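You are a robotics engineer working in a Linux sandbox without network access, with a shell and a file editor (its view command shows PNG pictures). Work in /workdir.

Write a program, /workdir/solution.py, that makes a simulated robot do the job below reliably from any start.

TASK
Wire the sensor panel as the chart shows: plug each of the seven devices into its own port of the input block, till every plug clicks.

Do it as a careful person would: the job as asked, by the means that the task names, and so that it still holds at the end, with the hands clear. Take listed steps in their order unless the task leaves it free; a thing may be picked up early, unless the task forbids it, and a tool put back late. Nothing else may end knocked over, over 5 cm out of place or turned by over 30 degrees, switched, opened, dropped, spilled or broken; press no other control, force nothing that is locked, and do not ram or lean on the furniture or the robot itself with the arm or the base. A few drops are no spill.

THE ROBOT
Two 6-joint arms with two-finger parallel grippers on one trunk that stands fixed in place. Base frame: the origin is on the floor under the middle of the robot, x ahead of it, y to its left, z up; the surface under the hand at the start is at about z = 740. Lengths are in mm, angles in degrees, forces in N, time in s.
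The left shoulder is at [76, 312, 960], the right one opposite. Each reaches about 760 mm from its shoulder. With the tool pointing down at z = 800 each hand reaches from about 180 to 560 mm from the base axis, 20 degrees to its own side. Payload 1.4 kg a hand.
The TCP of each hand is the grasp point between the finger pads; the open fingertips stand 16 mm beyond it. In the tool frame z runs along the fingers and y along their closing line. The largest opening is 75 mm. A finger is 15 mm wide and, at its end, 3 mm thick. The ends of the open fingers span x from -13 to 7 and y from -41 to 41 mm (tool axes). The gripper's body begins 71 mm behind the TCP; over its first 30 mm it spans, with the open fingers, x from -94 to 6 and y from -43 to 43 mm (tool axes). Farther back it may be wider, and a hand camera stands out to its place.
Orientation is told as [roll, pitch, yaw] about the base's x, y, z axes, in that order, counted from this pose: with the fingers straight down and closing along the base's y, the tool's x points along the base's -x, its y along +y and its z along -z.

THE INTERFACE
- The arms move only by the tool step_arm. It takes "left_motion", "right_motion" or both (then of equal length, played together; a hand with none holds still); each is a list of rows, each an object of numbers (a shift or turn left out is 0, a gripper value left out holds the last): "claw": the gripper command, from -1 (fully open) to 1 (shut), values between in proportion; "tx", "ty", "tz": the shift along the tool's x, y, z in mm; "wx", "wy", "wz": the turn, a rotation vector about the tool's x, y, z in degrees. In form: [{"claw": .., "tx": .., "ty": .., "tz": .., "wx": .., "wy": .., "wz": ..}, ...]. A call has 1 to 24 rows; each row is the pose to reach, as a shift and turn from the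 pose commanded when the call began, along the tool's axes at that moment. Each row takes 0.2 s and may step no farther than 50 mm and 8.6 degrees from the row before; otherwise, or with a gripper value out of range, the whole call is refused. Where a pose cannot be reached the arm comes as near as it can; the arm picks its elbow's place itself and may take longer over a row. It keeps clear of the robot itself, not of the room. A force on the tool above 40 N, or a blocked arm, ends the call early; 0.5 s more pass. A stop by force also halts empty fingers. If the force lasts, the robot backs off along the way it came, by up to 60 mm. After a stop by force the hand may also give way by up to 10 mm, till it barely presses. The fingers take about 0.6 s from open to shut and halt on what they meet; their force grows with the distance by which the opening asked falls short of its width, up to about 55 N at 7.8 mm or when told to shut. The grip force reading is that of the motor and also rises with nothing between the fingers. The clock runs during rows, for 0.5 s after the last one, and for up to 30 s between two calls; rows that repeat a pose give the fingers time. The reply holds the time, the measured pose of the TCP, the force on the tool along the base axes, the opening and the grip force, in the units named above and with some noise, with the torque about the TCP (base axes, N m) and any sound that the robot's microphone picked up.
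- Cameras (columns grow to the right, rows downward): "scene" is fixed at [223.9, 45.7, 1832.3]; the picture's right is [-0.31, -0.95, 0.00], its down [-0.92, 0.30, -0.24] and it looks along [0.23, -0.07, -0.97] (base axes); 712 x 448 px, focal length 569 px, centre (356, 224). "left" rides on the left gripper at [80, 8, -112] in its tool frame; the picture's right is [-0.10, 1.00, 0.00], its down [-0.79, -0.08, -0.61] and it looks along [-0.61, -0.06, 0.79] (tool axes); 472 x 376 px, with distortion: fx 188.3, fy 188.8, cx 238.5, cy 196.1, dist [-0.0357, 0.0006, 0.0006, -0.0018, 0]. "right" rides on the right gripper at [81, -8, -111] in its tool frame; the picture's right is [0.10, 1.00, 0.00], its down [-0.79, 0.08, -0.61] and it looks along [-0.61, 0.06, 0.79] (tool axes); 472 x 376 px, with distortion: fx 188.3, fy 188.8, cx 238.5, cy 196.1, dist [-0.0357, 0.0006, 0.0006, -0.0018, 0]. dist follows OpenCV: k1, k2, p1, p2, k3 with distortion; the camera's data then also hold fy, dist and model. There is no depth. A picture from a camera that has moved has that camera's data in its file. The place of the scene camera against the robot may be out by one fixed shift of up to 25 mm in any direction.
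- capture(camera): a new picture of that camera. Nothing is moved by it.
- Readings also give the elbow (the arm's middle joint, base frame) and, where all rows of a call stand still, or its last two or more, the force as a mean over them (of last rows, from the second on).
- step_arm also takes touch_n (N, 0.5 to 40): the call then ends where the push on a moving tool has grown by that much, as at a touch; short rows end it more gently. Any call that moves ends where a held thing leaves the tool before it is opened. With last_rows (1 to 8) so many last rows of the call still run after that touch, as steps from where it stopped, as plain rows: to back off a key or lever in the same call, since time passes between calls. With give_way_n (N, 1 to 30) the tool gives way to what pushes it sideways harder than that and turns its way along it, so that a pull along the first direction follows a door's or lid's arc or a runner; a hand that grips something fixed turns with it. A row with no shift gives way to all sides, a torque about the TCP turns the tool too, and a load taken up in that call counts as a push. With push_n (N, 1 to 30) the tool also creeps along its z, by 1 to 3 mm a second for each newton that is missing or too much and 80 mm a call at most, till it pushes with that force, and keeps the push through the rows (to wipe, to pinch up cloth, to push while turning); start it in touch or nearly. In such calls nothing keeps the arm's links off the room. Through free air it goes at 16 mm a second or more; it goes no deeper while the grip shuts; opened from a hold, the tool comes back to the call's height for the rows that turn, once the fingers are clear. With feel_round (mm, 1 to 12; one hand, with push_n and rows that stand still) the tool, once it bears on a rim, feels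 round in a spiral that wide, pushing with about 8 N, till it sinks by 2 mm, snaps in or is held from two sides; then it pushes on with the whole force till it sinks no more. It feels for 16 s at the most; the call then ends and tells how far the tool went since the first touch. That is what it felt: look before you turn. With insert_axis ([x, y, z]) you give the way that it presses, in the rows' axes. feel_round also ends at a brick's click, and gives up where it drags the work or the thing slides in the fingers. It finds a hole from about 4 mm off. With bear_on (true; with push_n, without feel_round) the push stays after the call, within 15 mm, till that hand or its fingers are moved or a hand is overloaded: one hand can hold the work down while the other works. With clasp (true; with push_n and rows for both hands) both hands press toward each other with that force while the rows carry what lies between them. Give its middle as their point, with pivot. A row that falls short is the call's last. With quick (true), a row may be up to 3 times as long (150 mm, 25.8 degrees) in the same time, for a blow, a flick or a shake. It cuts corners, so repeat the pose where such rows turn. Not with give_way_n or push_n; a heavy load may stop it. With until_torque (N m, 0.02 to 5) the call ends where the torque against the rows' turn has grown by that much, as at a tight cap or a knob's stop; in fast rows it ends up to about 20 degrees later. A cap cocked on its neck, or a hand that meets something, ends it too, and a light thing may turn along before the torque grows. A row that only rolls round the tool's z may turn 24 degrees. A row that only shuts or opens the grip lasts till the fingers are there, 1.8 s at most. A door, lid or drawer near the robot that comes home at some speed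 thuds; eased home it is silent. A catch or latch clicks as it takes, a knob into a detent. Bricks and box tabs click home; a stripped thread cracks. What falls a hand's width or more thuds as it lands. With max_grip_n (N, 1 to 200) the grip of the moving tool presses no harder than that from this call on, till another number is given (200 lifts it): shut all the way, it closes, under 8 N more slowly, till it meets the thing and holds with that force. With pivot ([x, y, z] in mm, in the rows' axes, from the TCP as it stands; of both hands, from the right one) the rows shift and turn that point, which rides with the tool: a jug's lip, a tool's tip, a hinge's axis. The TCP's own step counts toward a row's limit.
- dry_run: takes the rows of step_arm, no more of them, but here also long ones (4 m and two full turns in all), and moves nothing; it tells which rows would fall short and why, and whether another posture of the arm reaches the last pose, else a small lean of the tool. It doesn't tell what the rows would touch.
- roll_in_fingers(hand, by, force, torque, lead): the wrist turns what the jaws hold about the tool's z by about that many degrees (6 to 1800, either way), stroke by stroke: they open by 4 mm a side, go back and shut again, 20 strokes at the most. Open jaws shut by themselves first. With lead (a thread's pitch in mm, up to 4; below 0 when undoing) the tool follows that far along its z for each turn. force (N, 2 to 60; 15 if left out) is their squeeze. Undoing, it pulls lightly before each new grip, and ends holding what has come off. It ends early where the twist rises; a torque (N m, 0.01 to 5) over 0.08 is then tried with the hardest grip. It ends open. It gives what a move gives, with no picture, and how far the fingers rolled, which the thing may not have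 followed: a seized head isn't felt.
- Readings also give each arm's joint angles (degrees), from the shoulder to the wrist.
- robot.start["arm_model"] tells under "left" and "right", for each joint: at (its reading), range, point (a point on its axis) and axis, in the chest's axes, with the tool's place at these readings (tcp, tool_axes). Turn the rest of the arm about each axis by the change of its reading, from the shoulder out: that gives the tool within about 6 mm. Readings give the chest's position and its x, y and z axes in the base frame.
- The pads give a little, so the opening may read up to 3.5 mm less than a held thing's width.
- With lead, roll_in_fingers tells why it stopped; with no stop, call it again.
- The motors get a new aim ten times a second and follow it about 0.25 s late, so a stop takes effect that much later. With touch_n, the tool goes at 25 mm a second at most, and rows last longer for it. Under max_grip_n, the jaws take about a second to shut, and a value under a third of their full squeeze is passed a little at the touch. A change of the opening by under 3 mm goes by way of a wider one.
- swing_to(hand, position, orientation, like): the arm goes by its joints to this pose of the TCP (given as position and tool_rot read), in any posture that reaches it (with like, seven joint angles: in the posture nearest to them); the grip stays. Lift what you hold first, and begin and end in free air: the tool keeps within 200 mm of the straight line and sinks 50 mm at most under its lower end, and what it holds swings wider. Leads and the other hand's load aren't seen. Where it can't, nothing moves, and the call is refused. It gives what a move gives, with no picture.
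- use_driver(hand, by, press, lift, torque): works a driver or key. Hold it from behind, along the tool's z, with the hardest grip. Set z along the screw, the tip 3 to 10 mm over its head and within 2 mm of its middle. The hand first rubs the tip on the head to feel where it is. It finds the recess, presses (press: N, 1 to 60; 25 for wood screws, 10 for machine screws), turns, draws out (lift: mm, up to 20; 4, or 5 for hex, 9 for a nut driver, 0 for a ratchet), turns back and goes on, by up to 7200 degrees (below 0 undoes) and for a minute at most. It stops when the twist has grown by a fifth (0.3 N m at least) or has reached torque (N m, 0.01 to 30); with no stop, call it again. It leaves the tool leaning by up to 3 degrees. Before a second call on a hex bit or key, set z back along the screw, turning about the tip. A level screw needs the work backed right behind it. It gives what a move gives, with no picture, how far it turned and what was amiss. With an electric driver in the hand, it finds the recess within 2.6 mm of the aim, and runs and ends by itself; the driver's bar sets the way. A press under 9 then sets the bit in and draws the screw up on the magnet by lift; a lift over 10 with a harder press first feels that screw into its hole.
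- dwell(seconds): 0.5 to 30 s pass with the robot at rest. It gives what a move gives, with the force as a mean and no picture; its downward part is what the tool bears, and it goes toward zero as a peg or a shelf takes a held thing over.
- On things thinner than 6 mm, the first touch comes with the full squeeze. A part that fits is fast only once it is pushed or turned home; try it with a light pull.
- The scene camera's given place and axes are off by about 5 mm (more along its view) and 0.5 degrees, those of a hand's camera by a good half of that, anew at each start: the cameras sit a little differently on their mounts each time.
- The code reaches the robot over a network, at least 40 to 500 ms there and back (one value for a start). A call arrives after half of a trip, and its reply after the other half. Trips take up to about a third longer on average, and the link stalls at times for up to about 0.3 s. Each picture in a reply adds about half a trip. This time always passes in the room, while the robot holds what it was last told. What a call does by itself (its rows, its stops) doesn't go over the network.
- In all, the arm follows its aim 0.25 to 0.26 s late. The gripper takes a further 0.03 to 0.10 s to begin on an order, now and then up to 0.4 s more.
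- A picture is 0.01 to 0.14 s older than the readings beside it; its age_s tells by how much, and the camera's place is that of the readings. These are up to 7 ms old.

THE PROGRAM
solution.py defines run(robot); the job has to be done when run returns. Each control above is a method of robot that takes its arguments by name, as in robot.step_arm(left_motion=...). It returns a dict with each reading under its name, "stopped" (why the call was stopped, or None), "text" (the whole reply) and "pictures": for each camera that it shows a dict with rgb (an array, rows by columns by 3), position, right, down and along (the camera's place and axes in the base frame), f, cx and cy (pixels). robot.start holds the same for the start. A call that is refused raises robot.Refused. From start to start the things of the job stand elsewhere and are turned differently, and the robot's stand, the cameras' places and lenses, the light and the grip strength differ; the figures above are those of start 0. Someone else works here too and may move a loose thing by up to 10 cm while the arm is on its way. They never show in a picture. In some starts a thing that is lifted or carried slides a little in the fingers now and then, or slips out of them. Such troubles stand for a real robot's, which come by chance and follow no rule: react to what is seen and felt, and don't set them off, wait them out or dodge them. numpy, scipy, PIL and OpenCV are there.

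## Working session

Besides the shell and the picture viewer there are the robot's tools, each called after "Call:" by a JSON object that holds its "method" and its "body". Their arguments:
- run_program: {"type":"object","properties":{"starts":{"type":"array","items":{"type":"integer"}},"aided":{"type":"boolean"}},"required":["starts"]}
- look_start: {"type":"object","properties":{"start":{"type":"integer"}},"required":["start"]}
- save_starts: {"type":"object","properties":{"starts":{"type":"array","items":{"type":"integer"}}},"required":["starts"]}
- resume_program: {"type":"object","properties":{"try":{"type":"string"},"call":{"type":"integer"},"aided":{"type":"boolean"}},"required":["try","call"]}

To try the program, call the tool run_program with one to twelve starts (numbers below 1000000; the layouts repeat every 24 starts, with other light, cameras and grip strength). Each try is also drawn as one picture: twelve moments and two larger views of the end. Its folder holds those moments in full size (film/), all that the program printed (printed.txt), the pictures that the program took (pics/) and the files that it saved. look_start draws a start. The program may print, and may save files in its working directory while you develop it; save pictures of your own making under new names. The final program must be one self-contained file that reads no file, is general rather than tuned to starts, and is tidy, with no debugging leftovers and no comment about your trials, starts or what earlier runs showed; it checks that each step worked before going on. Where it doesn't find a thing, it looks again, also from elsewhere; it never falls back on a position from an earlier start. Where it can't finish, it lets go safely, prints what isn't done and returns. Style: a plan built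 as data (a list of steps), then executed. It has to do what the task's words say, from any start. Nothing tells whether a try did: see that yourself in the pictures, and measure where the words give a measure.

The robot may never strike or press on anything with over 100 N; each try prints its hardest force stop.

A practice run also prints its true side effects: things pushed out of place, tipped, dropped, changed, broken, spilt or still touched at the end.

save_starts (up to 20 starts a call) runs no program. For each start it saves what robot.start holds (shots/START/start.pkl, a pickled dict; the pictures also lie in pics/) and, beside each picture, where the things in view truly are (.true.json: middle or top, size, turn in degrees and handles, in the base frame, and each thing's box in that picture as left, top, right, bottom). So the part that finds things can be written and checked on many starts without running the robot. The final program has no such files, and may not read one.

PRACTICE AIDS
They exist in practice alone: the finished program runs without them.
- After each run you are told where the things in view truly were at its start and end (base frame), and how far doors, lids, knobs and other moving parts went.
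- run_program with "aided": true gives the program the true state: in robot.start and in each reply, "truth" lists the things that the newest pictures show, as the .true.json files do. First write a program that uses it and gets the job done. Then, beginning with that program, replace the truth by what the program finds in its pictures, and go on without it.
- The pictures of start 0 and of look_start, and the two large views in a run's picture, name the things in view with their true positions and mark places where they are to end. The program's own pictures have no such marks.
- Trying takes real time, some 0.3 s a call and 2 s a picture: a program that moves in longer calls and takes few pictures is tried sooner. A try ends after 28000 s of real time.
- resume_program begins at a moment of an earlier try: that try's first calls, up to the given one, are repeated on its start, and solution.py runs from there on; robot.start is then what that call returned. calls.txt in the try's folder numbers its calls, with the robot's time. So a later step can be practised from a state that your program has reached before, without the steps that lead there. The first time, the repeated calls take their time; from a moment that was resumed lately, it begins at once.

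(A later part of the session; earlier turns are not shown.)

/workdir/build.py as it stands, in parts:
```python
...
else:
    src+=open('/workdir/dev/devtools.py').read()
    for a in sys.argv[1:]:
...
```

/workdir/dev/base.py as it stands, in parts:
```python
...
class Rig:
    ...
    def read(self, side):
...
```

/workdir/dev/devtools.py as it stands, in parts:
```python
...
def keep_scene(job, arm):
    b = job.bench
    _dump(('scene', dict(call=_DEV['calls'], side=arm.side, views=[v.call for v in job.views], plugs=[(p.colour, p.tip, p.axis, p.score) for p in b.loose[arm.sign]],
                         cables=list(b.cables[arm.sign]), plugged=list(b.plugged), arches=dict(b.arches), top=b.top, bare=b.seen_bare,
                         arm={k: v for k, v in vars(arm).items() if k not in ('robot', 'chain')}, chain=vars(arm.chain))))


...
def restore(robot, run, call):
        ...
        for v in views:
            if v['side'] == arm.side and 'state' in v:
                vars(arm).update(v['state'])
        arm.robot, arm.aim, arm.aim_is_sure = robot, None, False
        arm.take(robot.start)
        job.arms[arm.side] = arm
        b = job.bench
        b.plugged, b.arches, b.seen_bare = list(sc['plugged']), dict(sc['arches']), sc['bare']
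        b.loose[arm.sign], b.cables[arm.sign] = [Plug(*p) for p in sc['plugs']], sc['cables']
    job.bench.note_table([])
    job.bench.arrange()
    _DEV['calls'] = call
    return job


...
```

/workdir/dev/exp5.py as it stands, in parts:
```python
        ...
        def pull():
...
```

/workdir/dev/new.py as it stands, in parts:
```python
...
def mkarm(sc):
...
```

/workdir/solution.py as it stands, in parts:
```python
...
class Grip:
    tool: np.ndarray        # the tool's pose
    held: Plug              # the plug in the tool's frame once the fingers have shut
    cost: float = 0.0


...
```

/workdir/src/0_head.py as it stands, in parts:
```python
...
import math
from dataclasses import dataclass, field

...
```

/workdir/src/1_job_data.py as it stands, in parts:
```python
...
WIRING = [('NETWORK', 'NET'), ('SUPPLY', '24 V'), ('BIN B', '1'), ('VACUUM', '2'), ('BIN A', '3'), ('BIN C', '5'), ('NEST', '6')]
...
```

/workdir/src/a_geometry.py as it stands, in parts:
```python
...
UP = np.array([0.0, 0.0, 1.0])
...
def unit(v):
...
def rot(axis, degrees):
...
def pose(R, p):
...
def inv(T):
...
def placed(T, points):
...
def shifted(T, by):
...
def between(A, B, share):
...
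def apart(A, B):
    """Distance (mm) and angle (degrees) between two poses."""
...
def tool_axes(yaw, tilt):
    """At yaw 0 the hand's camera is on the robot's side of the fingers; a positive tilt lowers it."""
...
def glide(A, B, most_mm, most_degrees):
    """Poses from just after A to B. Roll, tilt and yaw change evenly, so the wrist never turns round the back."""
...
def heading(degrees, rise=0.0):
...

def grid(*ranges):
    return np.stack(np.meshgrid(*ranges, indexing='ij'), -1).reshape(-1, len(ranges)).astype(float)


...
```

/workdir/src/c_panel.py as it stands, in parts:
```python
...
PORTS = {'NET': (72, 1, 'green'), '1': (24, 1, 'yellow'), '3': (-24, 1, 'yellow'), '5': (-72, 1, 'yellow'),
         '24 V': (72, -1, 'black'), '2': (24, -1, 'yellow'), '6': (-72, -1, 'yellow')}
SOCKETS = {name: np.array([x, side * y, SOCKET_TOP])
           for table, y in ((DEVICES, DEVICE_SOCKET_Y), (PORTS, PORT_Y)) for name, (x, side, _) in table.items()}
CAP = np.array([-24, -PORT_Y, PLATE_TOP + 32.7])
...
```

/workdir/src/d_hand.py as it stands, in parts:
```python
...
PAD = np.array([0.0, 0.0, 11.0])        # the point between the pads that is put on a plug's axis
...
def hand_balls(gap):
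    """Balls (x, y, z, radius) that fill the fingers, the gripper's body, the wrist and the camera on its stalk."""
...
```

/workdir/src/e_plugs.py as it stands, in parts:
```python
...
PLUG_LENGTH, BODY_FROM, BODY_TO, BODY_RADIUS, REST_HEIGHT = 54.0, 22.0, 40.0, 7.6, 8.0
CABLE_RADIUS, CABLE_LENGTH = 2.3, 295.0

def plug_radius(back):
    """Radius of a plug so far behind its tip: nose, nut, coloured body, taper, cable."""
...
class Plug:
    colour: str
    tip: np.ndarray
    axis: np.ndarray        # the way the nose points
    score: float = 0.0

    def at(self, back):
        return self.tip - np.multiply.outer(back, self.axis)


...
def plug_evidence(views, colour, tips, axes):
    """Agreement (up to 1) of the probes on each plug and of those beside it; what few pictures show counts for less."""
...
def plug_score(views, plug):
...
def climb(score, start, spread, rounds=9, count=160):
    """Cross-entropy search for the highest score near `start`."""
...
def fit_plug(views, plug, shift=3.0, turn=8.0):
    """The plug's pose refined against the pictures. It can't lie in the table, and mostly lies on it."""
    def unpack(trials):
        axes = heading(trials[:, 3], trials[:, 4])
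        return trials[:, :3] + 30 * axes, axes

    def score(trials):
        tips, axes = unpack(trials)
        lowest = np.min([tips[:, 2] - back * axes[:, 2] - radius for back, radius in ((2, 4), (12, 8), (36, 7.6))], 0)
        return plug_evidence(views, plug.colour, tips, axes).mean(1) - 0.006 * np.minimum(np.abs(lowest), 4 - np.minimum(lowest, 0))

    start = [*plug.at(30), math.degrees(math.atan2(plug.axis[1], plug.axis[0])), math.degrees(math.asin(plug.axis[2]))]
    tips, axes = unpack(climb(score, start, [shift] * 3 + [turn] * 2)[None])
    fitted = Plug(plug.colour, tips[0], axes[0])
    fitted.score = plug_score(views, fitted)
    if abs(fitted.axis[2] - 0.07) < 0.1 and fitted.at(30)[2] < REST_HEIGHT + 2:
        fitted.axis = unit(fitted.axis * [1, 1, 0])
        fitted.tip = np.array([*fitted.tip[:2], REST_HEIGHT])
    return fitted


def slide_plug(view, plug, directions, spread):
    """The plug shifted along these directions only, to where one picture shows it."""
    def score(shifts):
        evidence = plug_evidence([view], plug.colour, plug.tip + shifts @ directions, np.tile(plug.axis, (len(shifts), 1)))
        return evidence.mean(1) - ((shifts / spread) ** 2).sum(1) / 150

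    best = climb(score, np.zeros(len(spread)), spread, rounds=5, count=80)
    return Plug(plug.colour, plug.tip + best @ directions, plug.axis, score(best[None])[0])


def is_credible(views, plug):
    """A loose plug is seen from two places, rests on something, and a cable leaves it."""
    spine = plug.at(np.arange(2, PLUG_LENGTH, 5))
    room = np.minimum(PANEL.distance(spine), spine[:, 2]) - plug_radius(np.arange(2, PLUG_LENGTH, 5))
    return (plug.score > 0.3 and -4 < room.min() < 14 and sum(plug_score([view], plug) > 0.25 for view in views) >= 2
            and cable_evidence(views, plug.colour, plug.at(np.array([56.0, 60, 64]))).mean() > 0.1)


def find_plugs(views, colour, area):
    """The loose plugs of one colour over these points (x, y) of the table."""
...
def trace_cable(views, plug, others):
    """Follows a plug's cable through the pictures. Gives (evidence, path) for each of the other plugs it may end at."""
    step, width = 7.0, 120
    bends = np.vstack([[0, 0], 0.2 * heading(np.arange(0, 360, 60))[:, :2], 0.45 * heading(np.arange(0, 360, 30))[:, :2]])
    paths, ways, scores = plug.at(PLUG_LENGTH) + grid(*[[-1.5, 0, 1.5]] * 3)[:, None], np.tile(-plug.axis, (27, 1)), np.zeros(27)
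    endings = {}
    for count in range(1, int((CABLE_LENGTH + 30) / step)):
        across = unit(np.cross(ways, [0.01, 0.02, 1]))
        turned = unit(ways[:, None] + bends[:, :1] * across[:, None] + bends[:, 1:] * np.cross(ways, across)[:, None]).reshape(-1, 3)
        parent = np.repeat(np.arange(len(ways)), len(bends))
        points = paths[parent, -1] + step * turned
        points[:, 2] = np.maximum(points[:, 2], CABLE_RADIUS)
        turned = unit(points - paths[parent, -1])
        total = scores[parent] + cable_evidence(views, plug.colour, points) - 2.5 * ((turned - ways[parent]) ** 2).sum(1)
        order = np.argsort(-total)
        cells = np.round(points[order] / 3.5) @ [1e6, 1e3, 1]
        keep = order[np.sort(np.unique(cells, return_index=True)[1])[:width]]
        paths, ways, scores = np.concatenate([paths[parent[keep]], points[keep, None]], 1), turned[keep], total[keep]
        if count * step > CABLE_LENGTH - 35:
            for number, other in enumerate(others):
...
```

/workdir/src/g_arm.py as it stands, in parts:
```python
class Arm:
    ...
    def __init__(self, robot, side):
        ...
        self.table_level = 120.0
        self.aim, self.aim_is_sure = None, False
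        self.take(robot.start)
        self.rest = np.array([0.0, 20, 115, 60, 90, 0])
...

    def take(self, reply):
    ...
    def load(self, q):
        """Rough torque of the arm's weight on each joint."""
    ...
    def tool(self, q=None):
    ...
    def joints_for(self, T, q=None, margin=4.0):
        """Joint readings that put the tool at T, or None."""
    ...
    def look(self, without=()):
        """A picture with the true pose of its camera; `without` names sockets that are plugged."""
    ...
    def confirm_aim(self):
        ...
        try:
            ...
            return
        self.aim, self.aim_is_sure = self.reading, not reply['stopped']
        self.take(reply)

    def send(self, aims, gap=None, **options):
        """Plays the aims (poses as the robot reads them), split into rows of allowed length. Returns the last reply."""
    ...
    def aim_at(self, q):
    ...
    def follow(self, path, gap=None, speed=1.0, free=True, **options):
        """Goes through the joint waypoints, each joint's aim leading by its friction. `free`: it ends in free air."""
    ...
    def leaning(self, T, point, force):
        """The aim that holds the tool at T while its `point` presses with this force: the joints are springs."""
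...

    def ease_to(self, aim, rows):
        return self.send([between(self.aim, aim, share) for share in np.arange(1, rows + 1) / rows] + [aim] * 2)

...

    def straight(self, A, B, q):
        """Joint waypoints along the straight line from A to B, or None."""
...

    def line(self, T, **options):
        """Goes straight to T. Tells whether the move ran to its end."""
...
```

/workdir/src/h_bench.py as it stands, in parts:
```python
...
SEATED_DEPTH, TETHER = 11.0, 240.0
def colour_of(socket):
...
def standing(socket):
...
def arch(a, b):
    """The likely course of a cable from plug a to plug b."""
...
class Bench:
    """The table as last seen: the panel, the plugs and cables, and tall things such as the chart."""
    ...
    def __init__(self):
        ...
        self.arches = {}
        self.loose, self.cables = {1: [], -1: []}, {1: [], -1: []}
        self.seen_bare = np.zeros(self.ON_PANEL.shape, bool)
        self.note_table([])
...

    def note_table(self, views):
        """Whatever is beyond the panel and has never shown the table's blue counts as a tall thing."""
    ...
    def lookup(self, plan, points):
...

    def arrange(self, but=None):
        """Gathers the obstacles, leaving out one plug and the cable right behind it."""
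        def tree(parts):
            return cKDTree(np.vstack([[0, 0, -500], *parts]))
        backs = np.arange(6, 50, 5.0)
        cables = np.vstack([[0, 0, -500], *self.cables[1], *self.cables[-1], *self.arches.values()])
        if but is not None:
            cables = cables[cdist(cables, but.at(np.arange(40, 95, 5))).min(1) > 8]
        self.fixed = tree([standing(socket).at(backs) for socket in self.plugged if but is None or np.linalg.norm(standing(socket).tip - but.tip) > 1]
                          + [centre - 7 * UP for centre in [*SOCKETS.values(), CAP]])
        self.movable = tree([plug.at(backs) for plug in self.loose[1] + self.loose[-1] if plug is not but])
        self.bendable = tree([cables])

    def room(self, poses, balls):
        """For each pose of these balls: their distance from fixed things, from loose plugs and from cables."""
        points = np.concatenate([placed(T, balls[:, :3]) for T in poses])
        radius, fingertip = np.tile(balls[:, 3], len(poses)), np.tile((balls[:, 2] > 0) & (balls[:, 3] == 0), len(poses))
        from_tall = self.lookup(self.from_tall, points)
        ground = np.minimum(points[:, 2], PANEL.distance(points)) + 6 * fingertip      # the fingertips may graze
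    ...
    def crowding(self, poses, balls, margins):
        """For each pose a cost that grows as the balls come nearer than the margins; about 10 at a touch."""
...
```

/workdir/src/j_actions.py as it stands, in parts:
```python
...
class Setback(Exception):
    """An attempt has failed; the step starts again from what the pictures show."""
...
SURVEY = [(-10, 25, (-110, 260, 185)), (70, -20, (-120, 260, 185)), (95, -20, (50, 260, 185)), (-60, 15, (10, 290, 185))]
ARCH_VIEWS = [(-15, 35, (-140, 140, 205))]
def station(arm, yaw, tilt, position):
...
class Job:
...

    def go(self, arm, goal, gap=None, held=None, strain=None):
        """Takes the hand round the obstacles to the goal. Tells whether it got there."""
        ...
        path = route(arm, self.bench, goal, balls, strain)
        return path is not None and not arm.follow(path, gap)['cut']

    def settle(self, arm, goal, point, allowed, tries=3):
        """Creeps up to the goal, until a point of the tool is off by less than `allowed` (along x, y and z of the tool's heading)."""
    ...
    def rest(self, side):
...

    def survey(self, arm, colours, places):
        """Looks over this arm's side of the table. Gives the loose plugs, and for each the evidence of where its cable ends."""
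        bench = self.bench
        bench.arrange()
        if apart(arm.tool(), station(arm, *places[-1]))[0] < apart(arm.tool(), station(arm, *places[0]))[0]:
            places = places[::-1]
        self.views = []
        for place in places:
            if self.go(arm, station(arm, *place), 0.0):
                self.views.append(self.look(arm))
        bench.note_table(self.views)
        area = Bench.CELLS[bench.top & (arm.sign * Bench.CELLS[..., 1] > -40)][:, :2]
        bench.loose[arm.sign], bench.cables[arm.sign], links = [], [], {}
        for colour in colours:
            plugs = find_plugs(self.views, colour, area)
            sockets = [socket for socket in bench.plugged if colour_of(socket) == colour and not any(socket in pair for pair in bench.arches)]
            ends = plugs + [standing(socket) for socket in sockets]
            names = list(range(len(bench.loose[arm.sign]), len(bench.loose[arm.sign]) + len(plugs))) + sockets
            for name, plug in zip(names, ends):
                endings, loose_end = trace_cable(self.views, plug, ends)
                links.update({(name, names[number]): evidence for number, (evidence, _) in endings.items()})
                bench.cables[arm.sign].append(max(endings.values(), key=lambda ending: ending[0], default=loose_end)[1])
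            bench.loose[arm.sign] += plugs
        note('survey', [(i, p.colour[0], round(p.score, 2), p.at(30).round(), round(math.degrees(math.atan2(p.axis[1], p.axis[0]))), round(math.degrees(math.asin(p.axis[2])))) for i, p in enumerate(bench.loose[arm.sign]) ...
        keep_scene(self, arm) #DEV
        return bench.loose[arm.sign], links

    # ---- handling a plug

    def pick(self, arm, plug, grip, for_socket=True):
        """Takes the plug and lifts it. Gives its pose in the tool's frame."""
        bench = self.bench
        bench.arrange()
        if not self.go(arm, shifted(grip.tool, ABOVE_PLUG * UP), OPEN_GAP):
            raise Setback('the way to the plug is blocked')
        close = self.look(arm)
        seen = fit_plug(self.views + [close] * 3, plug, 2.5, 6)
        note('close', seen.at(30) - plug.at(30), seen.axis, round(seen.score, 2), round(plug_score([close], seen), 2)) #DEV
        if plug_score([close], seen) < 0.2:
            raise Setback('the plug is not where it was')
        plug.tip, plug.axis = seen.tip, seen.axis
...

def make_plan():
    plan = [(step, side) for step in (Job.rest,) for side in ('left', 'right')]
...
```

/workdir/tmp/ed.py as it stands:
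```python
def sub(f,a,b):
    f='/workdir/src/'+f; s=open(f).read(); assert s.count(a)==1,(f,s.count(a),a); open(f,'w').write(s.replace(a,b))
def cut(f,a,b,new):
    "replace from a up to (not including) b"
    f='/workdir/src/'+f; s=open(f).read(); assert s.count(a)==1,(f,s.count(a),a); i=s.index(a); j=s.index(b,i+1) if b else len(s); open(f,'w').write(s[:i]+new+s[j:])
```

View /workdir/runs/017_start16/film.png

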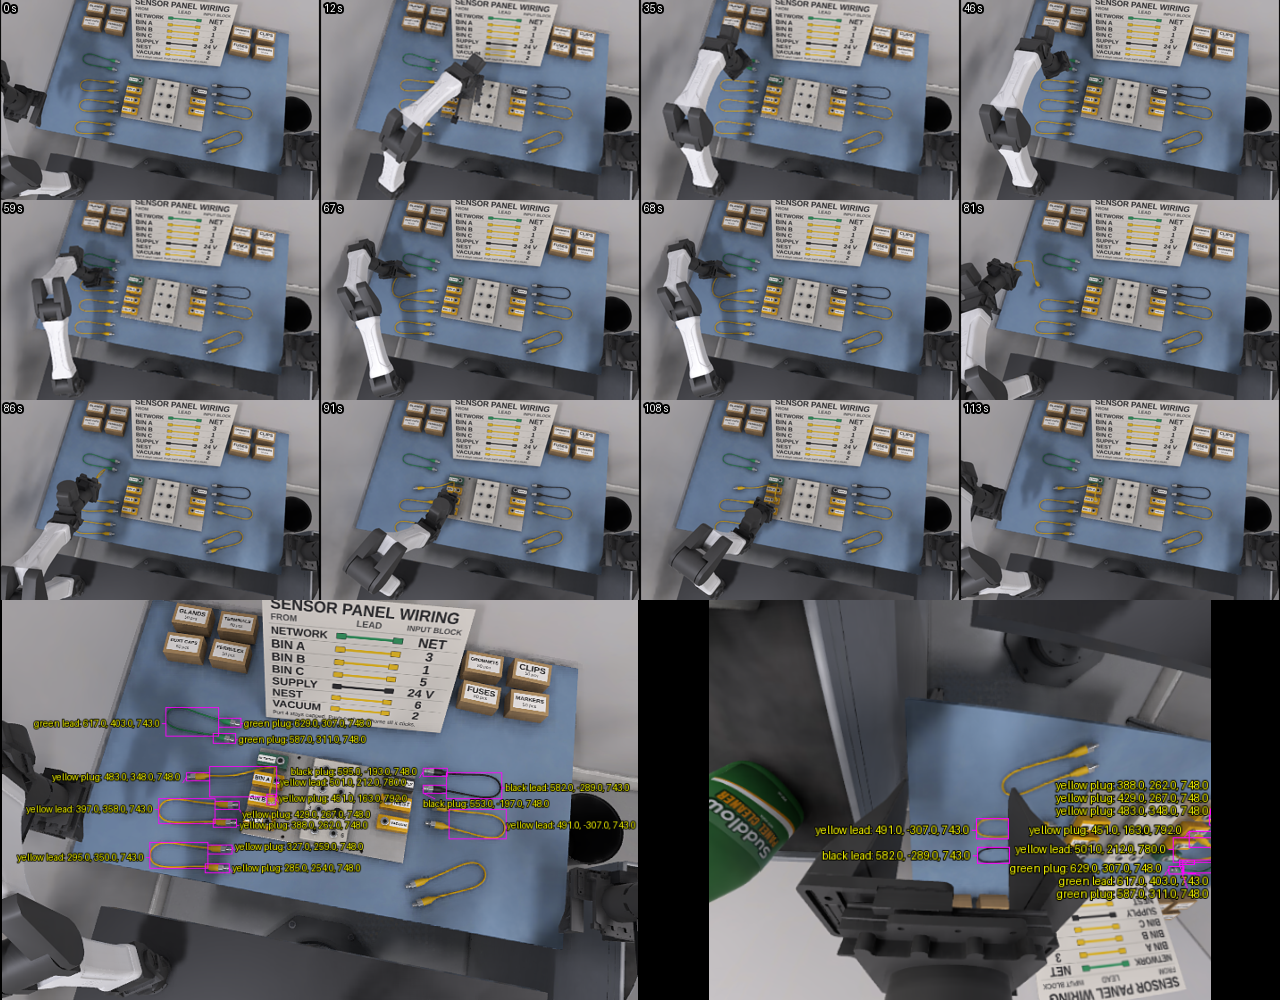

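```bash
cd /workdir && cat > src/i_planning.py <<'E'


# ---------------------------------------------------------------- choosing grips and ways

OPEN_GAP, NARROW_GAP, HOLD_GAP, RELEASE_GAP, GRIP_BACK = 32.0, 24.0, 14.0, 28.0, 33.0
ABOVE_PLUG, ABOVE_SOCKET = 45.0, 22.0
LAID_RADIUS, HANG_RADIUS, HANG_HEIGHT = 182.0, 250.0, 345.0      # of a lead's free end about the socket of its other end


@dataclass
class Grip:
    plug: Plug              # for a grip on the cable: a plug in line with the cable at that place
    back: float             # how far behind the plug's tip the pads are
    tool: np.ndarray
    gap: float = OPEN_GAP
    cost: float = 0.0


def moved(plug, T):
    return Plug(plug.colour, placed(T, plug.tip), T[:3, :3] @ plug.axis, plug.score)


def laden_balls(held):
    backs = np.arange(5, PLUG_LENGTH, 8)
    return np.vstack([hand_balls(HOLD_GAP), np.c_[held.at(backs), plug_radius(backs) - 3]])


def grip_on(plug, back, lean, roll, skew, gap):
    """`lean` lies between fingers and plug, with the camera on the nose's side; `roll` is about the plug, `skew` across it."""
    closing = rot(plug.axis, roll) @ unit(np.cross(plug.axis, UP))
    over = np.cross(closing, plug.axis)
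    c, s = math.cos(math.radians(lean)), math.sin(math.radians(lean))
    R = rot(over, skew) @ np.stack([s * plug.axis + c * over, closing, c * plug.axis - s * over], 1)
    fingertips = hand_balls(gap)[hand_balls(gap)[:, 2] > 12, :3]
    lowest = plug.at(back)[2] + ((fingertips - PAD) @ R[2]).min()
    return Grip(plug, back, pose(R, plug.at(back) + np.clip(-lowest, -2.5, 2.5) * over - R @ PAD), gap)


def socket_grips(plug):
    """Grips that leave the hand clear of the panel when the plug points down."""
    ideal = float(np.clip(59 + 0.6 * rise_of(plug.axis), 48, 62))
    for lean, roll, skew, gap in grid([ideal, min(ideal + 4, 63), ideal - 4], [0, -8, 8, -16, 16], [0, -10, 10, -20, 20, -28, 28], [OPEN_GAP, NARROW_GAP]):
        if gap == OPEN_GAP or abs(skew) <= 10:
            grip = grip_on(plug, GRIP_BACK, lean, roll, skew, gap)
            grip.cost = ((lean - ideal) / 6) ** 2 + (roll / 10) ** 2 + (skew / 14) ** 2 + 2 * (gap < OPEN_GAP)
            grip.way = np.array([lean, roll, skew, gap]).round() #DEV
            yield grip


def moving_grips(plug, cable):
    """Grips from above, on the plug or on the cable behind it, that are good for putting the plug elsewhere."""
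    places = [(plug, GRIP_BACK, OPEN_GAP, 0), (plug, GRIP_BACK, NARROW_GAP, 2)]
    for i in range(2, min(len(cable) - 2, 20), 3):
        back, axis = PLUG_LENGTH + CABLE_STEP * i, unit(cable[i - 2] - cable[i + 2])
        places += [(Plug(plug.colour, cable[i] + back * axis, axis), back, NARROW_GAP, 4 + i / 2)] * bool(abs(axis[2]) < 0.85)
    for thing, back, gap, cost in places:
        for slope, roll, skew in grid([65, 85, 105, 125], [0, -18, 18], [0, -22, 22]):
            grip = grip_on(thing, back, slope + rise_of(thing.axis), roll, skew, gap)
            grip.cost = cost + ((slope - 85) / 30) ** 2 + (roll / 15) ** 2 + (skew / 14) ** 2
            grip.way = np.array([slope, roll, skew, gap, back]).round() #DEV
            yield grip


def best_grip(arm, bench, grips, limit):
    """The cheapest of these grips that the arm reaches and that costs less than the limit, or None."""
    grips, best = [grip for grip in grips if grip.cost < limit], None
    for gap in {grip.gap for grip in grips}:
        some = [grip for grip in grips if grip.gap == gap]
        costs = np.max([bench.crowding([shifted(grip.tool, height * UP) for grip in some], hand_balls(opening), [5, 6, 4])
                        for height, opening in ((0, gap), (0, HOLD_GAP + 4), (20, gap))], 0)
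        for grip, cost in zip(some, costs):
            grip.cost += cost + 6 * sum(math.exp(-np.hypot(*np.divide(apart(T, grip.tool), [12, 20])) ** 2) for T in bench.failed_grips)
    for grip in sorted(grips, key=lambda grip: grip.cost)[:70]:
        if grip.cost > limit:
            break
        q = arm.joints_for(grip.tool, arm.rest)
        if q is not None:
            grip.cost += (max(60 - q[2], 0) / 12) ** 2
            if grip.cost < limit and arm.joints_for(shifted(grip.tool, ABOVE_PLUG * UP), q) is not None:
                best, limit = grip, grip.cost
    return best


def resting_places(arm, bench, colour, socket=None):
    """Places on the table from which a plug is easy to take, cheapest first; `socket` holds the lead's other end."""
    if socket is None:
        x, y, pointing = grid(np.arange(-170, 91, 32), np.arange(230, 460, 38), [150, 180, 210, 240, 270]).T
        centres, costs = np.c_[x, arm.sign * y, 0 * x], ((pointing - 250) / 80) ** 2
    else:
        bearing = np.arange(55, 156, 5.0)
        centres, pointing, costs = SOCKETS[socket] + LAID_RADIUS * heading(arm.sign * bearing), bearing + 27, ((bearing - 100) / 30) ** 2
    centres[:, 2], axes = REST_HEIGHT, heading(arm.sign * pointing)
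    plugs = [Plug(colour, centre + GRIP_BACK * axis, axis) for centre, axis in zip(centres, axes)]
    spine = centres[:, None] + np.array([-20, 0, 25, 50])[:, None] * axes[:, None]
    for spare, weight in ((bench.lookup(bench.from_edge, spine) - 10, 12), (bench.movable.query(spine)[0] - 12, 12), (bench.bendable.query(spine)[0], 3)):
        costs = costs + weight * np.maximum(1 - spare.min(1) / 30, 0) ** 2
    ways = [[grip_on(plug, GRIP_BACK, 63, 0, skew, OPEN_GAP).tool for plug in plugs] for skew in (0, -18, 18)]
    costs = costs + np.min([bench.crowding(poses, hand_balls(OPEN_GAP), [12, 16, 4]) + 1.5 * (i > 0) for i, poses in enumerate(ways)], 0)
    places = []
    for index in np.argsort(costs)[:80]:
        q = arm.joints_for(ways[0][index], arm.rest)
        if q is not None:
            places.append((costs[index] + (max(65 - q[2], 0) / 12) ** 2, plugs[index]))
    return sorted(places, key=lambda place: place[0])


def lay_down_pose(arm, bench, held, socket=None):
    """The tool's pose that puts the held plug on a resting place, or None."""
    now = moved(held, arm.tool())
    level = Rotation.align_vectors([now.axis * [1, 1, 0]], [now.axis])[0].as_matrix() @ arm.tool()[:3, :3]
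    places = resting_places(arm, bench, held.colour, socket)
    for cost, plug in sorted(places, key=lambda place: place[0] + np.linalg.norm(place[1].tip - now.tip) / 100):
        R = rot(UP, bearing_of(plug.axis) - bearing_of(now.axis)) @ level
        T = pose(R, plug.tip + 2 * UP - R @ held.tip)
        for height in (0, 10, 20, 35):
            if bench.room([shifted(T, height * UP)], hand_balls(OPEN_GAP))[0, 0] > 2 and arm.joints_for(shifted(T, height * UP), arm.rest) is not None:
                note('lay down', plug.at(33).round(), round(bearing_of(plug.axis)), height, round(cost, 1)) #DEV
                return shifted(T, height * UP)
    return None


def hang_pose(arm, bench, held, socket):
    """The tool's pose that lets the lead's free end dangle beyond its resting place, or None."""
    for cost, plug in resting_places(arm, bench, held.colour, socket)[:3]:
        over = SOCKETS[socket] + HANG_RADIUS * unit((plug.at(GRIP_BACK) - SOCKETS[socket]) * [1, 1, 0])
        for give in (0, -15, -30, -45, -60):
            R = upright(held, -10 * arm.sign, over, give)[:3, :3]
            tail = over * [1, 1, 0] + [-25 + 0.3 * give, 0, HANG_HEIGHT]
            T = pose(R, tail - R @ held.at(PLUG_LENGTH))
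            q = arm.joints_for(T, arm.rest, margin=12.0)
            if q is not None and arm.joints_for(shifted(T, -75 * UP), q, margin=8.0) is not None:
                note('hang for', plug.at(33).round(), round(cost, 1), 'give', give, q.round()) #DEV
                return T
    return None


def upright(held, yaw, tip, give=0.0):
    """The tool's pose that points the held plug down at `tip`; `give` lowers the camera's side by so many degrees."""
    R = tool_axes(yaw, 60)
    R = rot(R[:, 1], -give) @ Rotation.align_vectors([-UP], [R @ held.axis])[0].as_matrix() @ R
    return pose(R, tip - R @ held.tip)


def backed_off(T, yaw):
    return shifted(T, 15 * UP - 35 * heading(yaw))


def best_yaws(arm, bench, held, socket):
    """The directions from which the hand can push the held plug into the socket, cheapest first."""
    seat, choices = standing(socket).tip, []
    for yaw in np.arange(-110, 111, 5.0):
        hover, pushed = upright(held, yaw, SOCKETS[socket] + ABOVE_SOCKET * UP), upright(held, yaw, seat, give=3)
        q = arm.joints_for(pushed, arm.rest, margin=5.0)
        if q is not None and arm.joints_for(hover, q) is not None:
            leaving = [upright(held, yaw, seat), backed_off(upright(held, yaw, seat), yaw)]
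            cost = bench.crowding([hover, pushed], hand_balls(HOLD_GAP), [9, 9, 14]).sum()
            cost += bench.crowding(leaving, hand_balls(RELEASE_GAP), [6, 6, 8]).max()
            choices.append((cost + ((yaw + 20 * arm.sign) / 60) ** 2, yaw))
    note('yaws', [(int(y), round(c, 1)) for c, y in sorted(choices)[:6]]) #DEV
    return [yaw for _, yaw in sorted(choices)]


def route(arm, bench, goal, balls, strain=None):
    """Joint waypoints to the goal: straight, or by way of a place over each end. `strain` prices the pull on a cable."""
    def leg(A, B):
        poses = glide(A, B, 22, 10)
        cost = bench.crowding(poses, balls, [14, 12, 16]) + (0 if strain is None else np.array([strain(T) for T in poses]))
        return apart(A, B)[0] / 60 + cost.sum()

    def ways_out(T):
        back = unit(np.cross(UP, T[:3, 1]))
        places = [shifted(T, height * UP + aside) for height in (0, 40, 85, 130, 175) if T[2, 3] + height < 290 or not height
                  for aside in (np.zeros(3), 60 * back, [-70, 0, 0], [-140, 0, 0])]
        return [(leg(T, place), place) for place in places if arm.joints_for(place, arm.rest) is not None] or [(0, T)]

    def walk(stops):
        path = [arm.q]
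        for A, B in zip(stops, stops[1:]):
            part = arm.straight(A, B, path[-1])
            if part is None:
                return None
            path += part
        return path[1:]

    start = arm.tool()
    best_cost, best = leg(start, goal), walk([start, goal])
    if best and best_cost < apart(start, goal)[0] / 60 + 1.5:
        return best
    best_cost = best_cost if best else math.inf
    pairs = [(a + b, apart(A, B)[0] / 60, A, B) for (a, A), (b, B) in itertools.product(ways_out(start), ways_out(goal))]
    for ends, length, A, B in sorted(pairs, key=lambda pair: pair[0] + pair[1])[:150]:
        if ends + length > best_cost:
            break
        cost = ends + leg(A, B)
        path = walk([start, A, B, goal]) if cost < best_cost - 0.3 else None
        if path:
            best_cost, best = cost, path
    note('route cost', round(best_cost, 1), 'length', round(apart(start, goal)[0] / 60, 1)) #DEV
    return best
E
cat > tmp/e.py <<'E'
exec(open('/workdir/tmp/ed.py').read())
sub('a_geometry.py','def grid(*ranges):','''def bearing_of(v):
    return math.degrees(math.atan2(v[1], v[0]))


def rise_of(v):
    return math.degrees(math.atan2(v[2], math.hypot(v[0], v[1])))


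def grid(*ranges):''')
sub('e_plugs.py','CABLE_RADIUS, CABLE_LENGTH = 2.3, 295.0','CABLE_RADIUS, CABLE_LENGTH, CABLE_STEP = 2.3, 295.0, 7.0')
sub('e_plugs.py','step, width = 7.0, 120','step, width = CABLE_STEP, 120')
sub('e_plugs.py','math.degrees(math.atan2(plug.axis[1], plug.axis[0])), math.degrees(math.asin(plug.axis[2]))]','bearing_of(plug.axis), rise_of(plug.axis)]')
sub('e_plugs.py','''    score: float = 0.0

''','''    score: float = 0.0
    cable: np.ndarray = None        # points along its cable

''')
sub('h_bench.py','''        self.loose, self.cables = {1: [], -1: []}, {1: [], -1: []}
''','''        self.loose = {1: [], -1: []}
        self.failed_grips = []
''')
cut('h_bench.py','    def arrange(self, but=None):','    def room(','''    def arrange(self, but=None):
        """Gathers the obstacles, leaving out one plug and its cable."""
        def tree(parts):
            return cKDTree(np.vstack([[0, 0, -500], *parts]))
        backs, loose = np.arange(6, 50, 5.0), [plug for plug in self.loose[1] + self.loose[-1] if plug is not but]
        cables = np.vstack([[0, 0, -500], *[plug.cable for plug in loose], *self.arches.values()])
        if but is not None:
            cables = cables[cdist(cables, but.cable[:22]).min(1) > 7]
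        self.fixed = tree([standing(socket).at(backs) for socket in self.plugged] + [centre - 7 * UP for centre in [*SOCKETS.values(), CAP]])
        self.movable, self.bendable = tree([plug.at(backs) for plug in loose]), tree([cables])

    def lift(self, plug):
        """Forgets a plug that the hand has taken, with the rest of its lead."""
        for side, plugs in self.loose.items():
            self.loose[side] = [other for other in plugs if other is not plug and np.linalg.norm(other.at(PLUG_LENGTH) - plug.cable[-1]) > 8]
        self.arrange()

''')
sub('g_arm.py',"""            self.take(reply)
            if reply['cut']:""","""            self.take(reply)
            self.clicked = self.clicked or 'snap' in reply['text']
            if reply['cut']:""")
sub('g_arm.py',"self.aim, self.aim_is_sure = None, False\n","self.aim, self.aim_is_sure, self.clicked = None, False, False\n")
cut('j_actions.py','    def survey(self, arm, colours, places):','def make_plan():','''    def survey(self, arm, colours, places):
        """Looks over this arm's side of the table. Gives the loose plugs, and for each the evidence of where its cable ends."""
        bench = self.bench
        bench.arrange()
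        if apart(arm.tool(), station(arm, *places[-1]))[0] < apart(arm.tool(), station(arm, *places[0]))[0]:
            places = places[::-1]
        self.views = []
        for place in places:
            if self.go(arm, station(arm, *place), 0.0):
                self.views.append(self.look(arm))
        bench.note_table(self.views)
        area = Bench.CELLS[bench.top & (arm.sign * Bench.CELLS[..., 1] > -40)][:, :2]
        bench.loose[arm.sign], links = [], {}
        for colour in colours:
            plugs = find_plugs(self.views, colour, area)
            sockets = [socket for socket in bench.plugged if colour_of(socket) == colour and not any(socket in pair for pair in bench.arches)]
            ends, names = plugs + [standing(socket) for socket in sockets], plugs + sockets
            for name, plug in zip(names, ends):
                endings, loose_end = trace_cable(self.views, plug, ends)
                links.update({(name, names[number]): evidence for number, (evidence, _) in endings.items()})
                plug.cable = max(endings.values(), key=lambda ending: ending[0], default=loose_end)[1]
            bench.loose[arm.sign] += plugs
        number = {plug: i for i, plug in enumerate(bench.loose[arm.sign])} #DEV
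        note('survey', [(i, p.colour[0], round(p.score, 2), *p.at(33).round().astype(int), round(bearing_of(p.axis)), round(rise_of(p.axis))) for p, i in number.items()], {(number.get(a, a), number.get(b, b)): round(float(v), 2) for (a, b), v in links.items()}) #DEV
        keep_scene(self, arm) #DEV
        return bench.loose[arm.sign], links

    # ---- handling a plug

    def choose(self, arm, plugs):
        """A plug and a grip on it: one for a socket if there is any, else one to move the plug. Far leads go first."""
        for for_socket in (True, False):
            choices = []
            for plug in plugs:
                self.bench.arrange(but=plug)
                grip = best_grip(arm, self.bench, *((socket_grips(plug), 12) if for_socket else (moving_grips(plug, plug.cable), 40)))
                choices += [(grip.cost - 5 * plug.score - plug.tip[0] / 30, plug, grip)] if grip else []
            note('choices', for_socket, [(p.at(33)[:2].round(), g.way, round(g.cost, 1)) for _, p, g in choices]) #DEV
            if choices:
                return *min(choices, key=lambda choice: choice[0])[1:], for_socket
        raise Setback('no plug can be taken')

    def refit(self, arm, plug, grip, earlier_views):
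        """Looks at the plug again, and gives the grip as it has to be now."""
        view = self.look(arm)
        if earlier_views:
            seen = fit_plug(earlier_views + [view] * 3, plug, 2.5, 6)
        else:
            seen = slide_plug(view, plug, unit([plug.axis, np.cross(plug.axis, UP)]), [3.0, 3.0], turn=6.0)
        note('refit', seen.at(30) - plug.at(30), round(bearing_of(seen.axis) - bearing_of(plug.axis)), round(rise_of(seen.axis)), round(seen.score, 2), round(plug_score([view], seen), 2)) #DEV
        if plug_score([view], seen) < 0.2:
            if grip.plug is plug:
                raise Setback('the plug is not where it was')
            return grip
        R = Rotation.align_vectors([seen.axis], [plug.axis])[0].as_matrix()
        change = pose(R, seen.tip - R @ plug.tip) if grip.plug is plug else np.eye(4)
        plug.tip, plug.axis = seen.tip, seen.axis
        return replace(grip, tool=change @ grip.tool)

    def pick(self, arm, plug, grip):
        """Takes the plug and lifts it. Gives its pose in the tool's frame."""
        bench = self.bench
        bench.arrange()
        bench.failed_grips.append(grip.tool)
        if not self.go(arm, shifted(grip.tool, ABOVE_PLUG * UP), grip.gap):
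            raise Setback('the way to the plug is blocked')
        grip = self.refit(arm, plug, grip, self.views)
        arm.line(shifted(grip.tool, 14 * UP), speed=0.4)
        grip = self.refit(arm, plug, grip, [])
        self.settle(arm, shifted(grip.tool, 12 * UP), PAD, [2.5, 2.5, 6], 2)
        for deeper in (2, 7):
            arm.line(shifted(grip.tool, -deeper * UP), speed=0.2, free=False)
            if arm.tool()[2, 3] < grip.tool[2, 3] + 1.5:
                break
        view = self.look(arm)
        note('at grip, tool off', arm.tool()[:3, 3] - grip.tool[:3, 3]) #DEV
        if arm.tool()[2, 3] > grip.tool[2, 3] + 6.5:
            raise Setback('a finger stands on something')
        lying = slide_plug(view, grip.plug, unit([plug.axis, np.cross(plug.axis, UP)]), [2.0, 2.0])
        lying = moved(lying if lying.score > 0.2 and grip.plug is plug else grip.plug, inv(arm.tool()))
        axis = unit(lying.axis * [1, 0, 1])
        held = Plug(plug.colour, lying.at(grip.back) * [1, 0, 1] + grip.back * axis, axis)
        note('held back', round((held.tip - PAD) @ axis, 1), 'deep', round(np.cross(axis, held.tip - PAD)[1], 1), 'side', lying.at(grip.back)[1].round(1), 'lean', round(math.degrees(math.atan2(axis[0], axis[2])))) #DEV
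        arm.grip(0)
        arm.line(shifted(arm.tool(), 30 * UP), speed=0.5)
        if grip.plug is plug:
            held = self.check_hold(arm, held)
        elif arm.gap < 1.5:
            raise Setback('the cable is not in the fingers')
        bench.failed_grips.pop()
        bench.lift(plug)
        return held

    def check_hold(self, arm, held):
        """Looks how far the plug has slid along its axis; fails if it is not in the fingers."""
        view = self.look(arm)
        T = view.T @ inv(arm.mount)
        seen = moved(slide_plug(view, moved(held, T), (T[:3, :3] @ held.axis)[None], [5.0]), inv(T))
        note('hold gap', arm.gap, 'slide', round((seen.tip - held.tip) @ held.axis, 1), 'score', round(seen.score, 2), 'tip', seen.tip) #DEV
        if not 10 < arm.gap < 18.5:
            raise Setback('the plug is not in the fingers')
        return seen if seen.score > 0.25 else held

    def lay_out(self, arm, held, socket):
        """Lets the lead's free end dangle, and sets it down where the way to the socket will leave it easy to take."""
        goal = hang_pose(arm, self.bench, held, socket)
        if goal is not None and self.go(arm, goal, held=held):
            arm.line(shifted(goal, -75 * UP), speed=0.2)

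    def insert(self, arm, held, socket, strain):
        """Carries the held plug to the socket and pushes it home."""
        bench, mouth = self.bench, SOCKETS[socket]
        for yaw in best_yaws(arm, bench, held, socket)[:3]:
            if self.go(arm, upright(held, yaw, mouth + ABOVE_SOCKET * UP), held=held, strain=strain, speed=0.6):
                break
        else:
            raise Setback('the way to the socket is blocked')

        def tip():
            return rot(UP, -yaw) @ (placed(arm.tool(), held.tip) - mouth)
        for ahead in (-2.5, -6, 1, -2.5, -9, 4):
            held = self.check_hold(arm, held)
            goal = upright(held, yaw, mouth + ahead * heading(yaw))
            arm.line(shifted(goal, 6 * UP), speed=0.3)
            self.look(arm)
            self.settle(arm, shifted(goal, 6 * UP), held.tip, [1.8, 1.0, 4])
            note('before', socket, 'yaw', yaw, 'ahead', ahead, 'tip', tip()) #DEV
            arm.clicked = False
            arm.line(shifted(goal, -12 * UP), speed=0.08, free=False)
            self.look(arm)
            note('lowered tip', tip(), 'axis', rot(UP, -yaw) @ arm.tool()[:3, :3] @ held.axis) #DEV
            if np.hypot(*tip()[:2]) < (10 if tip()[2] < -3 else 4) and self.push_home(arm, held, yaw):
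                break
            arm.line(shifted(arm.tool(), (14 - tip()[2]) * UP), speed=0.3, free=False)
        else:
            raise Setback('the plug does not click')
        bench.plugged.append(socket)
        arm.grip(RELEASE_GAP)
        arm.line(backed_off(arm.tool(), yaw), speed=0.5)

    def push_home(self, arm, held, yaw):
        """Pushes till the plug clicks, harder and rocking if need be. Tells whether it then stands a light pull."""
        start = placed(arm.tool(), held.tip)
        home = upright(held, yaw, start - 5 * UP)
        rocking = [upright(held, yaw + turn, start - 5 * UP, give) for turn, give in ((0, -5), (6, 0), (0, 3), (-6, 0), (0, -3))]
        for force, poses in ((18, [home]), (27, [home]), (27, rocking)):
            if not arm.clicked:
                reply = arm.ease_through([arm.leaning(T, held.tip, -force * UP) for T in poses], 8 if len(poses) == 1 else 4)
                note('pressed', force, len(poses), 'F', reply[arm.side + '_ft_force'], 'tip', placed(arm.tool(), held.tip) - start, arm.clicked) #DEV
                if reply['cut']:
                    break
        arm.relax()
        pushed = arm.tool()
        arm.ease_through([arm.leaning(pushed, held.tip, 7 * UP)], 4)
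        rise = arm.tool()[2, 3] - pushed[2, 3]
        note('pulled, rise', round(rise, 1)) #DEV
        arm.relax()
        return rise < 8 and arm.clicked

    def lay_down(self, arm, held, socket, strain):
        """Puts the held plug on the table; `socket` holds the lead's other end, if any does."""
        goal = lay_down_pose(arm, self.bench, held, socket)
        if goal is not None and self.go(arm, shifted(goal, 25 * UP), held=held, strain=strain, speed=0.6):
            arm.line(goal, speed=0.3, free=False)

    def let_go(self, arm):
        arm.grip(OPEN_GAP)
        arm.line(shifted(arm.tool(), 45 * UP), speed=0.5)

    def plug_in(self, socket, mate):
        """Plugs a lead into the socket: the one that hangs from the socket `mate` if that is plugged, else a free one."""
        side = 'left' if SOCKETS[socket][1] > 0 else 'right'
        arm, bench, colour = self.arms[side], self.bench, colour_of(socket)
        tethered = mate in bench.plugged
        if socket in PORTS and not tethered: return False #DEV
        colours = {colour_of(device) for device, port in WIRING if SOCKETS[device][1] * arm.sign > 0 and port not in bench.plugged}
        self.rest('left' if side == 'right' else 'right')
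        for attempt in range(5):
            held = None

            def strain(T):
                span = np.linalg.norm(placed(T, held.at(PLUG_LENGTH)) - standing(mate).at(PLUG_LENGTH))
                return (max(span - TETHER + 30, 0) / 10) ** 2 if tethered else 0.0
            try:
                plugs, links = self.survey(arm, sorted(colours), SURVEY + ARCH_VIEWS * tethered)
                wanted = [plug for plug in plugs if plug.colour == colour]
                if tethered and wanted:
                    ties = {plug: max(links.get((plug, mate), -1), links.get((mate, plug), -1)) + 0.1 * plug.score for plug in wanted}
                    wanted = [plug for plug in [max(ties, key=ties.get)] if ties[plug] > 0.2 or colour != 'yellow']
                plug, grip, for_socket = self.choose(arm, wanted)
                held = self.pick(arm, plug, grip)
                if not for_socket:
                    raise Setback('the plug lies awkwardly')
                if not tethered:
                    self.lay_out(arm, held, socket)
                self.insert(arm, held, socket, strain)
                if tethered:
                    bench.arches[mate, socket] = arch(standing(mate), standing(socket))
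                return True
            except Setback as setback:
                note('SETBACK', socket, setback) #DEV
                if held is not None and arm.gap > 1.5:
                    self.lay_down(arm, held, mate if tethered else None, strain)
                self.let_go(arm)
        return False


''')
sub('j_actions.py','def go(self, arm, goal, gap=None, held=None, strain=None):','def go(self, arm, goal, gap=None, held=None, strain=None, speed=1.0):')
sub('j_actions.py',"arm.follow(path, gap)['cut']","arm.follow(path, gap, speed)['cut']")
sub('0_head.py','dataclass, field','dataclass, replace')
cut('g_arm.py','    def ease_to(self, aim, rows):','    def straight(','''    def ease_through(self, aims, rows):
        stops = [self.aim, *aims]
        return self.send([between(a, b, share) for a, b in zip(stops, aims) for share in np.arange(1, rows + 1) / rows] + aims[-1:] * 2)

    def relax(self):
        return self.ease_through([self.aim_at(self.q)], 3)

''')
cut('e_plugs.py','def slide_plug(','def is_credible(','''def slide_plug(view, plug, directions, spread, turn=0.0):
    """The plug shifted along these directions only, and turned about the vertical, to where one picture shows it."""
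    spread = np.r_[spread, max(turn, 1e-3)]

    def unpack(trials):
        axes = heading(bearing_of(plug.axis) + trials[:, -1], rise_of(plug.axis))
        return plug.at(30) + trials[:, :-1] @ directions + 30 * axes, axes

    def score(trials):
        return plug_evidence([view], plug.colour, *unpack(trials)).mean(1) - ((trials / spread) ** 2).sum(1) / 150

    best = climb(score, np.zeros(len(spread)), spread, rounds=6, count=120)[None]
    tips, axes = unpack(best)
    return Plug(plug.colour, tips[0], axes[0], score(best)[0])


''')
s=open('/workdir/dev/devtools.py').read()
s=s.replace("cables=list(b.cables[arm.sign])","cables=[p.cable for p in b.loose[arm.sign]]").replace("b.loose[arm.sign], b.cables[arm.sign] = [Plug(*p) for p in sc['plugs']], sc['cables']","b.loose[arm.sign] = [Plug(*p, c) for p, c in zip(sc['plugs'], sc['cables'])]")
open('/workdir/dev/devtools.py','w').write(s)
E
python3 tmp/e.py; sed -i 's/^    cost: float = 0.0$/    cost: float = 0.0\n    way: object = None #DEV/' src/i_planning.py
cat > tmp/t.py <<'E'
exec(open('/workdir/dev/new.py').read())
def note(*a): print(*a)
views,scenes=load('016_start16')
sc=[s for s in scenes.values() if s['side']=='left'][0]
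arm=mkarm(sc); bench=Bench(); bench.seen_bare=sc['bare']; bench.note_table([])
bench.loose[1]=[Plug(*p,c) for p,c in zip(sc['plugs'],sc['cables'])]
job=Job.__new__(Job); job.bench=bench
t=time.time(); plug,grip,fs=job.choose(arm,bench.loose[1]); print(time.time()-t)
bench.arrange(but=plug); t=time.time(); g=best_grip(arm,bench,moving_grips(plug,plug.cable),40); print(g.way,g.cost,time.time()-t)
bench.lift(plug); print(len(bench.loose[1]))
held=moved(plug,inv(grip.tool))
for s in ('NETWORK','BIN A','BIN B','BIN C'):
    t=time.time(); hang_pose(arm,bench,held,s); print(time.time()-t)
bench.loose[1]=[]; bench.arrange()
for s in ('NETWORK','BIN A','BIN B','BIN C'):
    hang_pose(arm,bench,held,s)
arm.q=arm.joints_for(grip.tool,arm.rest)
t=time.time(); lay_down_pose(arm,bench,held);lay_down_pose(arm,bench,held,'BIN B'); print(time.time()-t)
E
python3 tmp/t.py
```

```text
choices True [(array([-88., 234.]), array([59.,  0.,  0., 32.]), np.float64(0.0)), (array([ 48., 260.]), array([59.,  0.,  0., 32.]), np.float64(0.0)), (array([-149.,  230.]), array([59.,  0.,  0., 32.]), np.float64(0.0)), (array([  7., 255.]), array([59.,  0.,  0., 32.]), np.float64(0.0)), (array([-46., 238.]), array([59.,  0.,  0., 32.]), np.float64(0.0)), (array([-191.,  225.]), array([59.,  0.,  0., 32.]), np.float64(0.0))]
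3.7587780952453613
[85.  0.  0. 32. 33.] 0.0 1.0976998805999756
4
hang for [-19. 286.   8.] 7.9 give 0 [-28. -23. 119.  27.  56. -21.]
0.44193267822265625
hang for [  8. 309.   8.] 4.4 give 0 [-29.  -9. 109.  24.  56. -22.]
0.3163020610809326
hang for [ -8. 309.   8.] 4.3 give 0 [-29. -10. 109.  24.  56. -22.]
0.31894493103027344
hang for [-56. 309.   8.] 6.7 give 0 [-35. -18. 115.  29.  51. -26.]
0.26871776580810547
hang for [-57. 257.   8.] 5.5 give 0 [-24. -37. 126.  34.  59. -18.]
hang for [-23. 304.   8.] 4.0 give 0 [-32. -17. 115.  27.  53. -24.]
hang for [-56. 307.   8.] 4.0 give 0 [-36. -21. 117.  31.  50. -27.]
hang for [-104.  307.    8.] 4.0 give 0 [-45. -28. 120.  41.  44. -35.]
lay down [ 22. 306.   8.] -90 0 4.1
lay down [-24. 310.   8.] 117 0 4.1
1.4813671112060547
```

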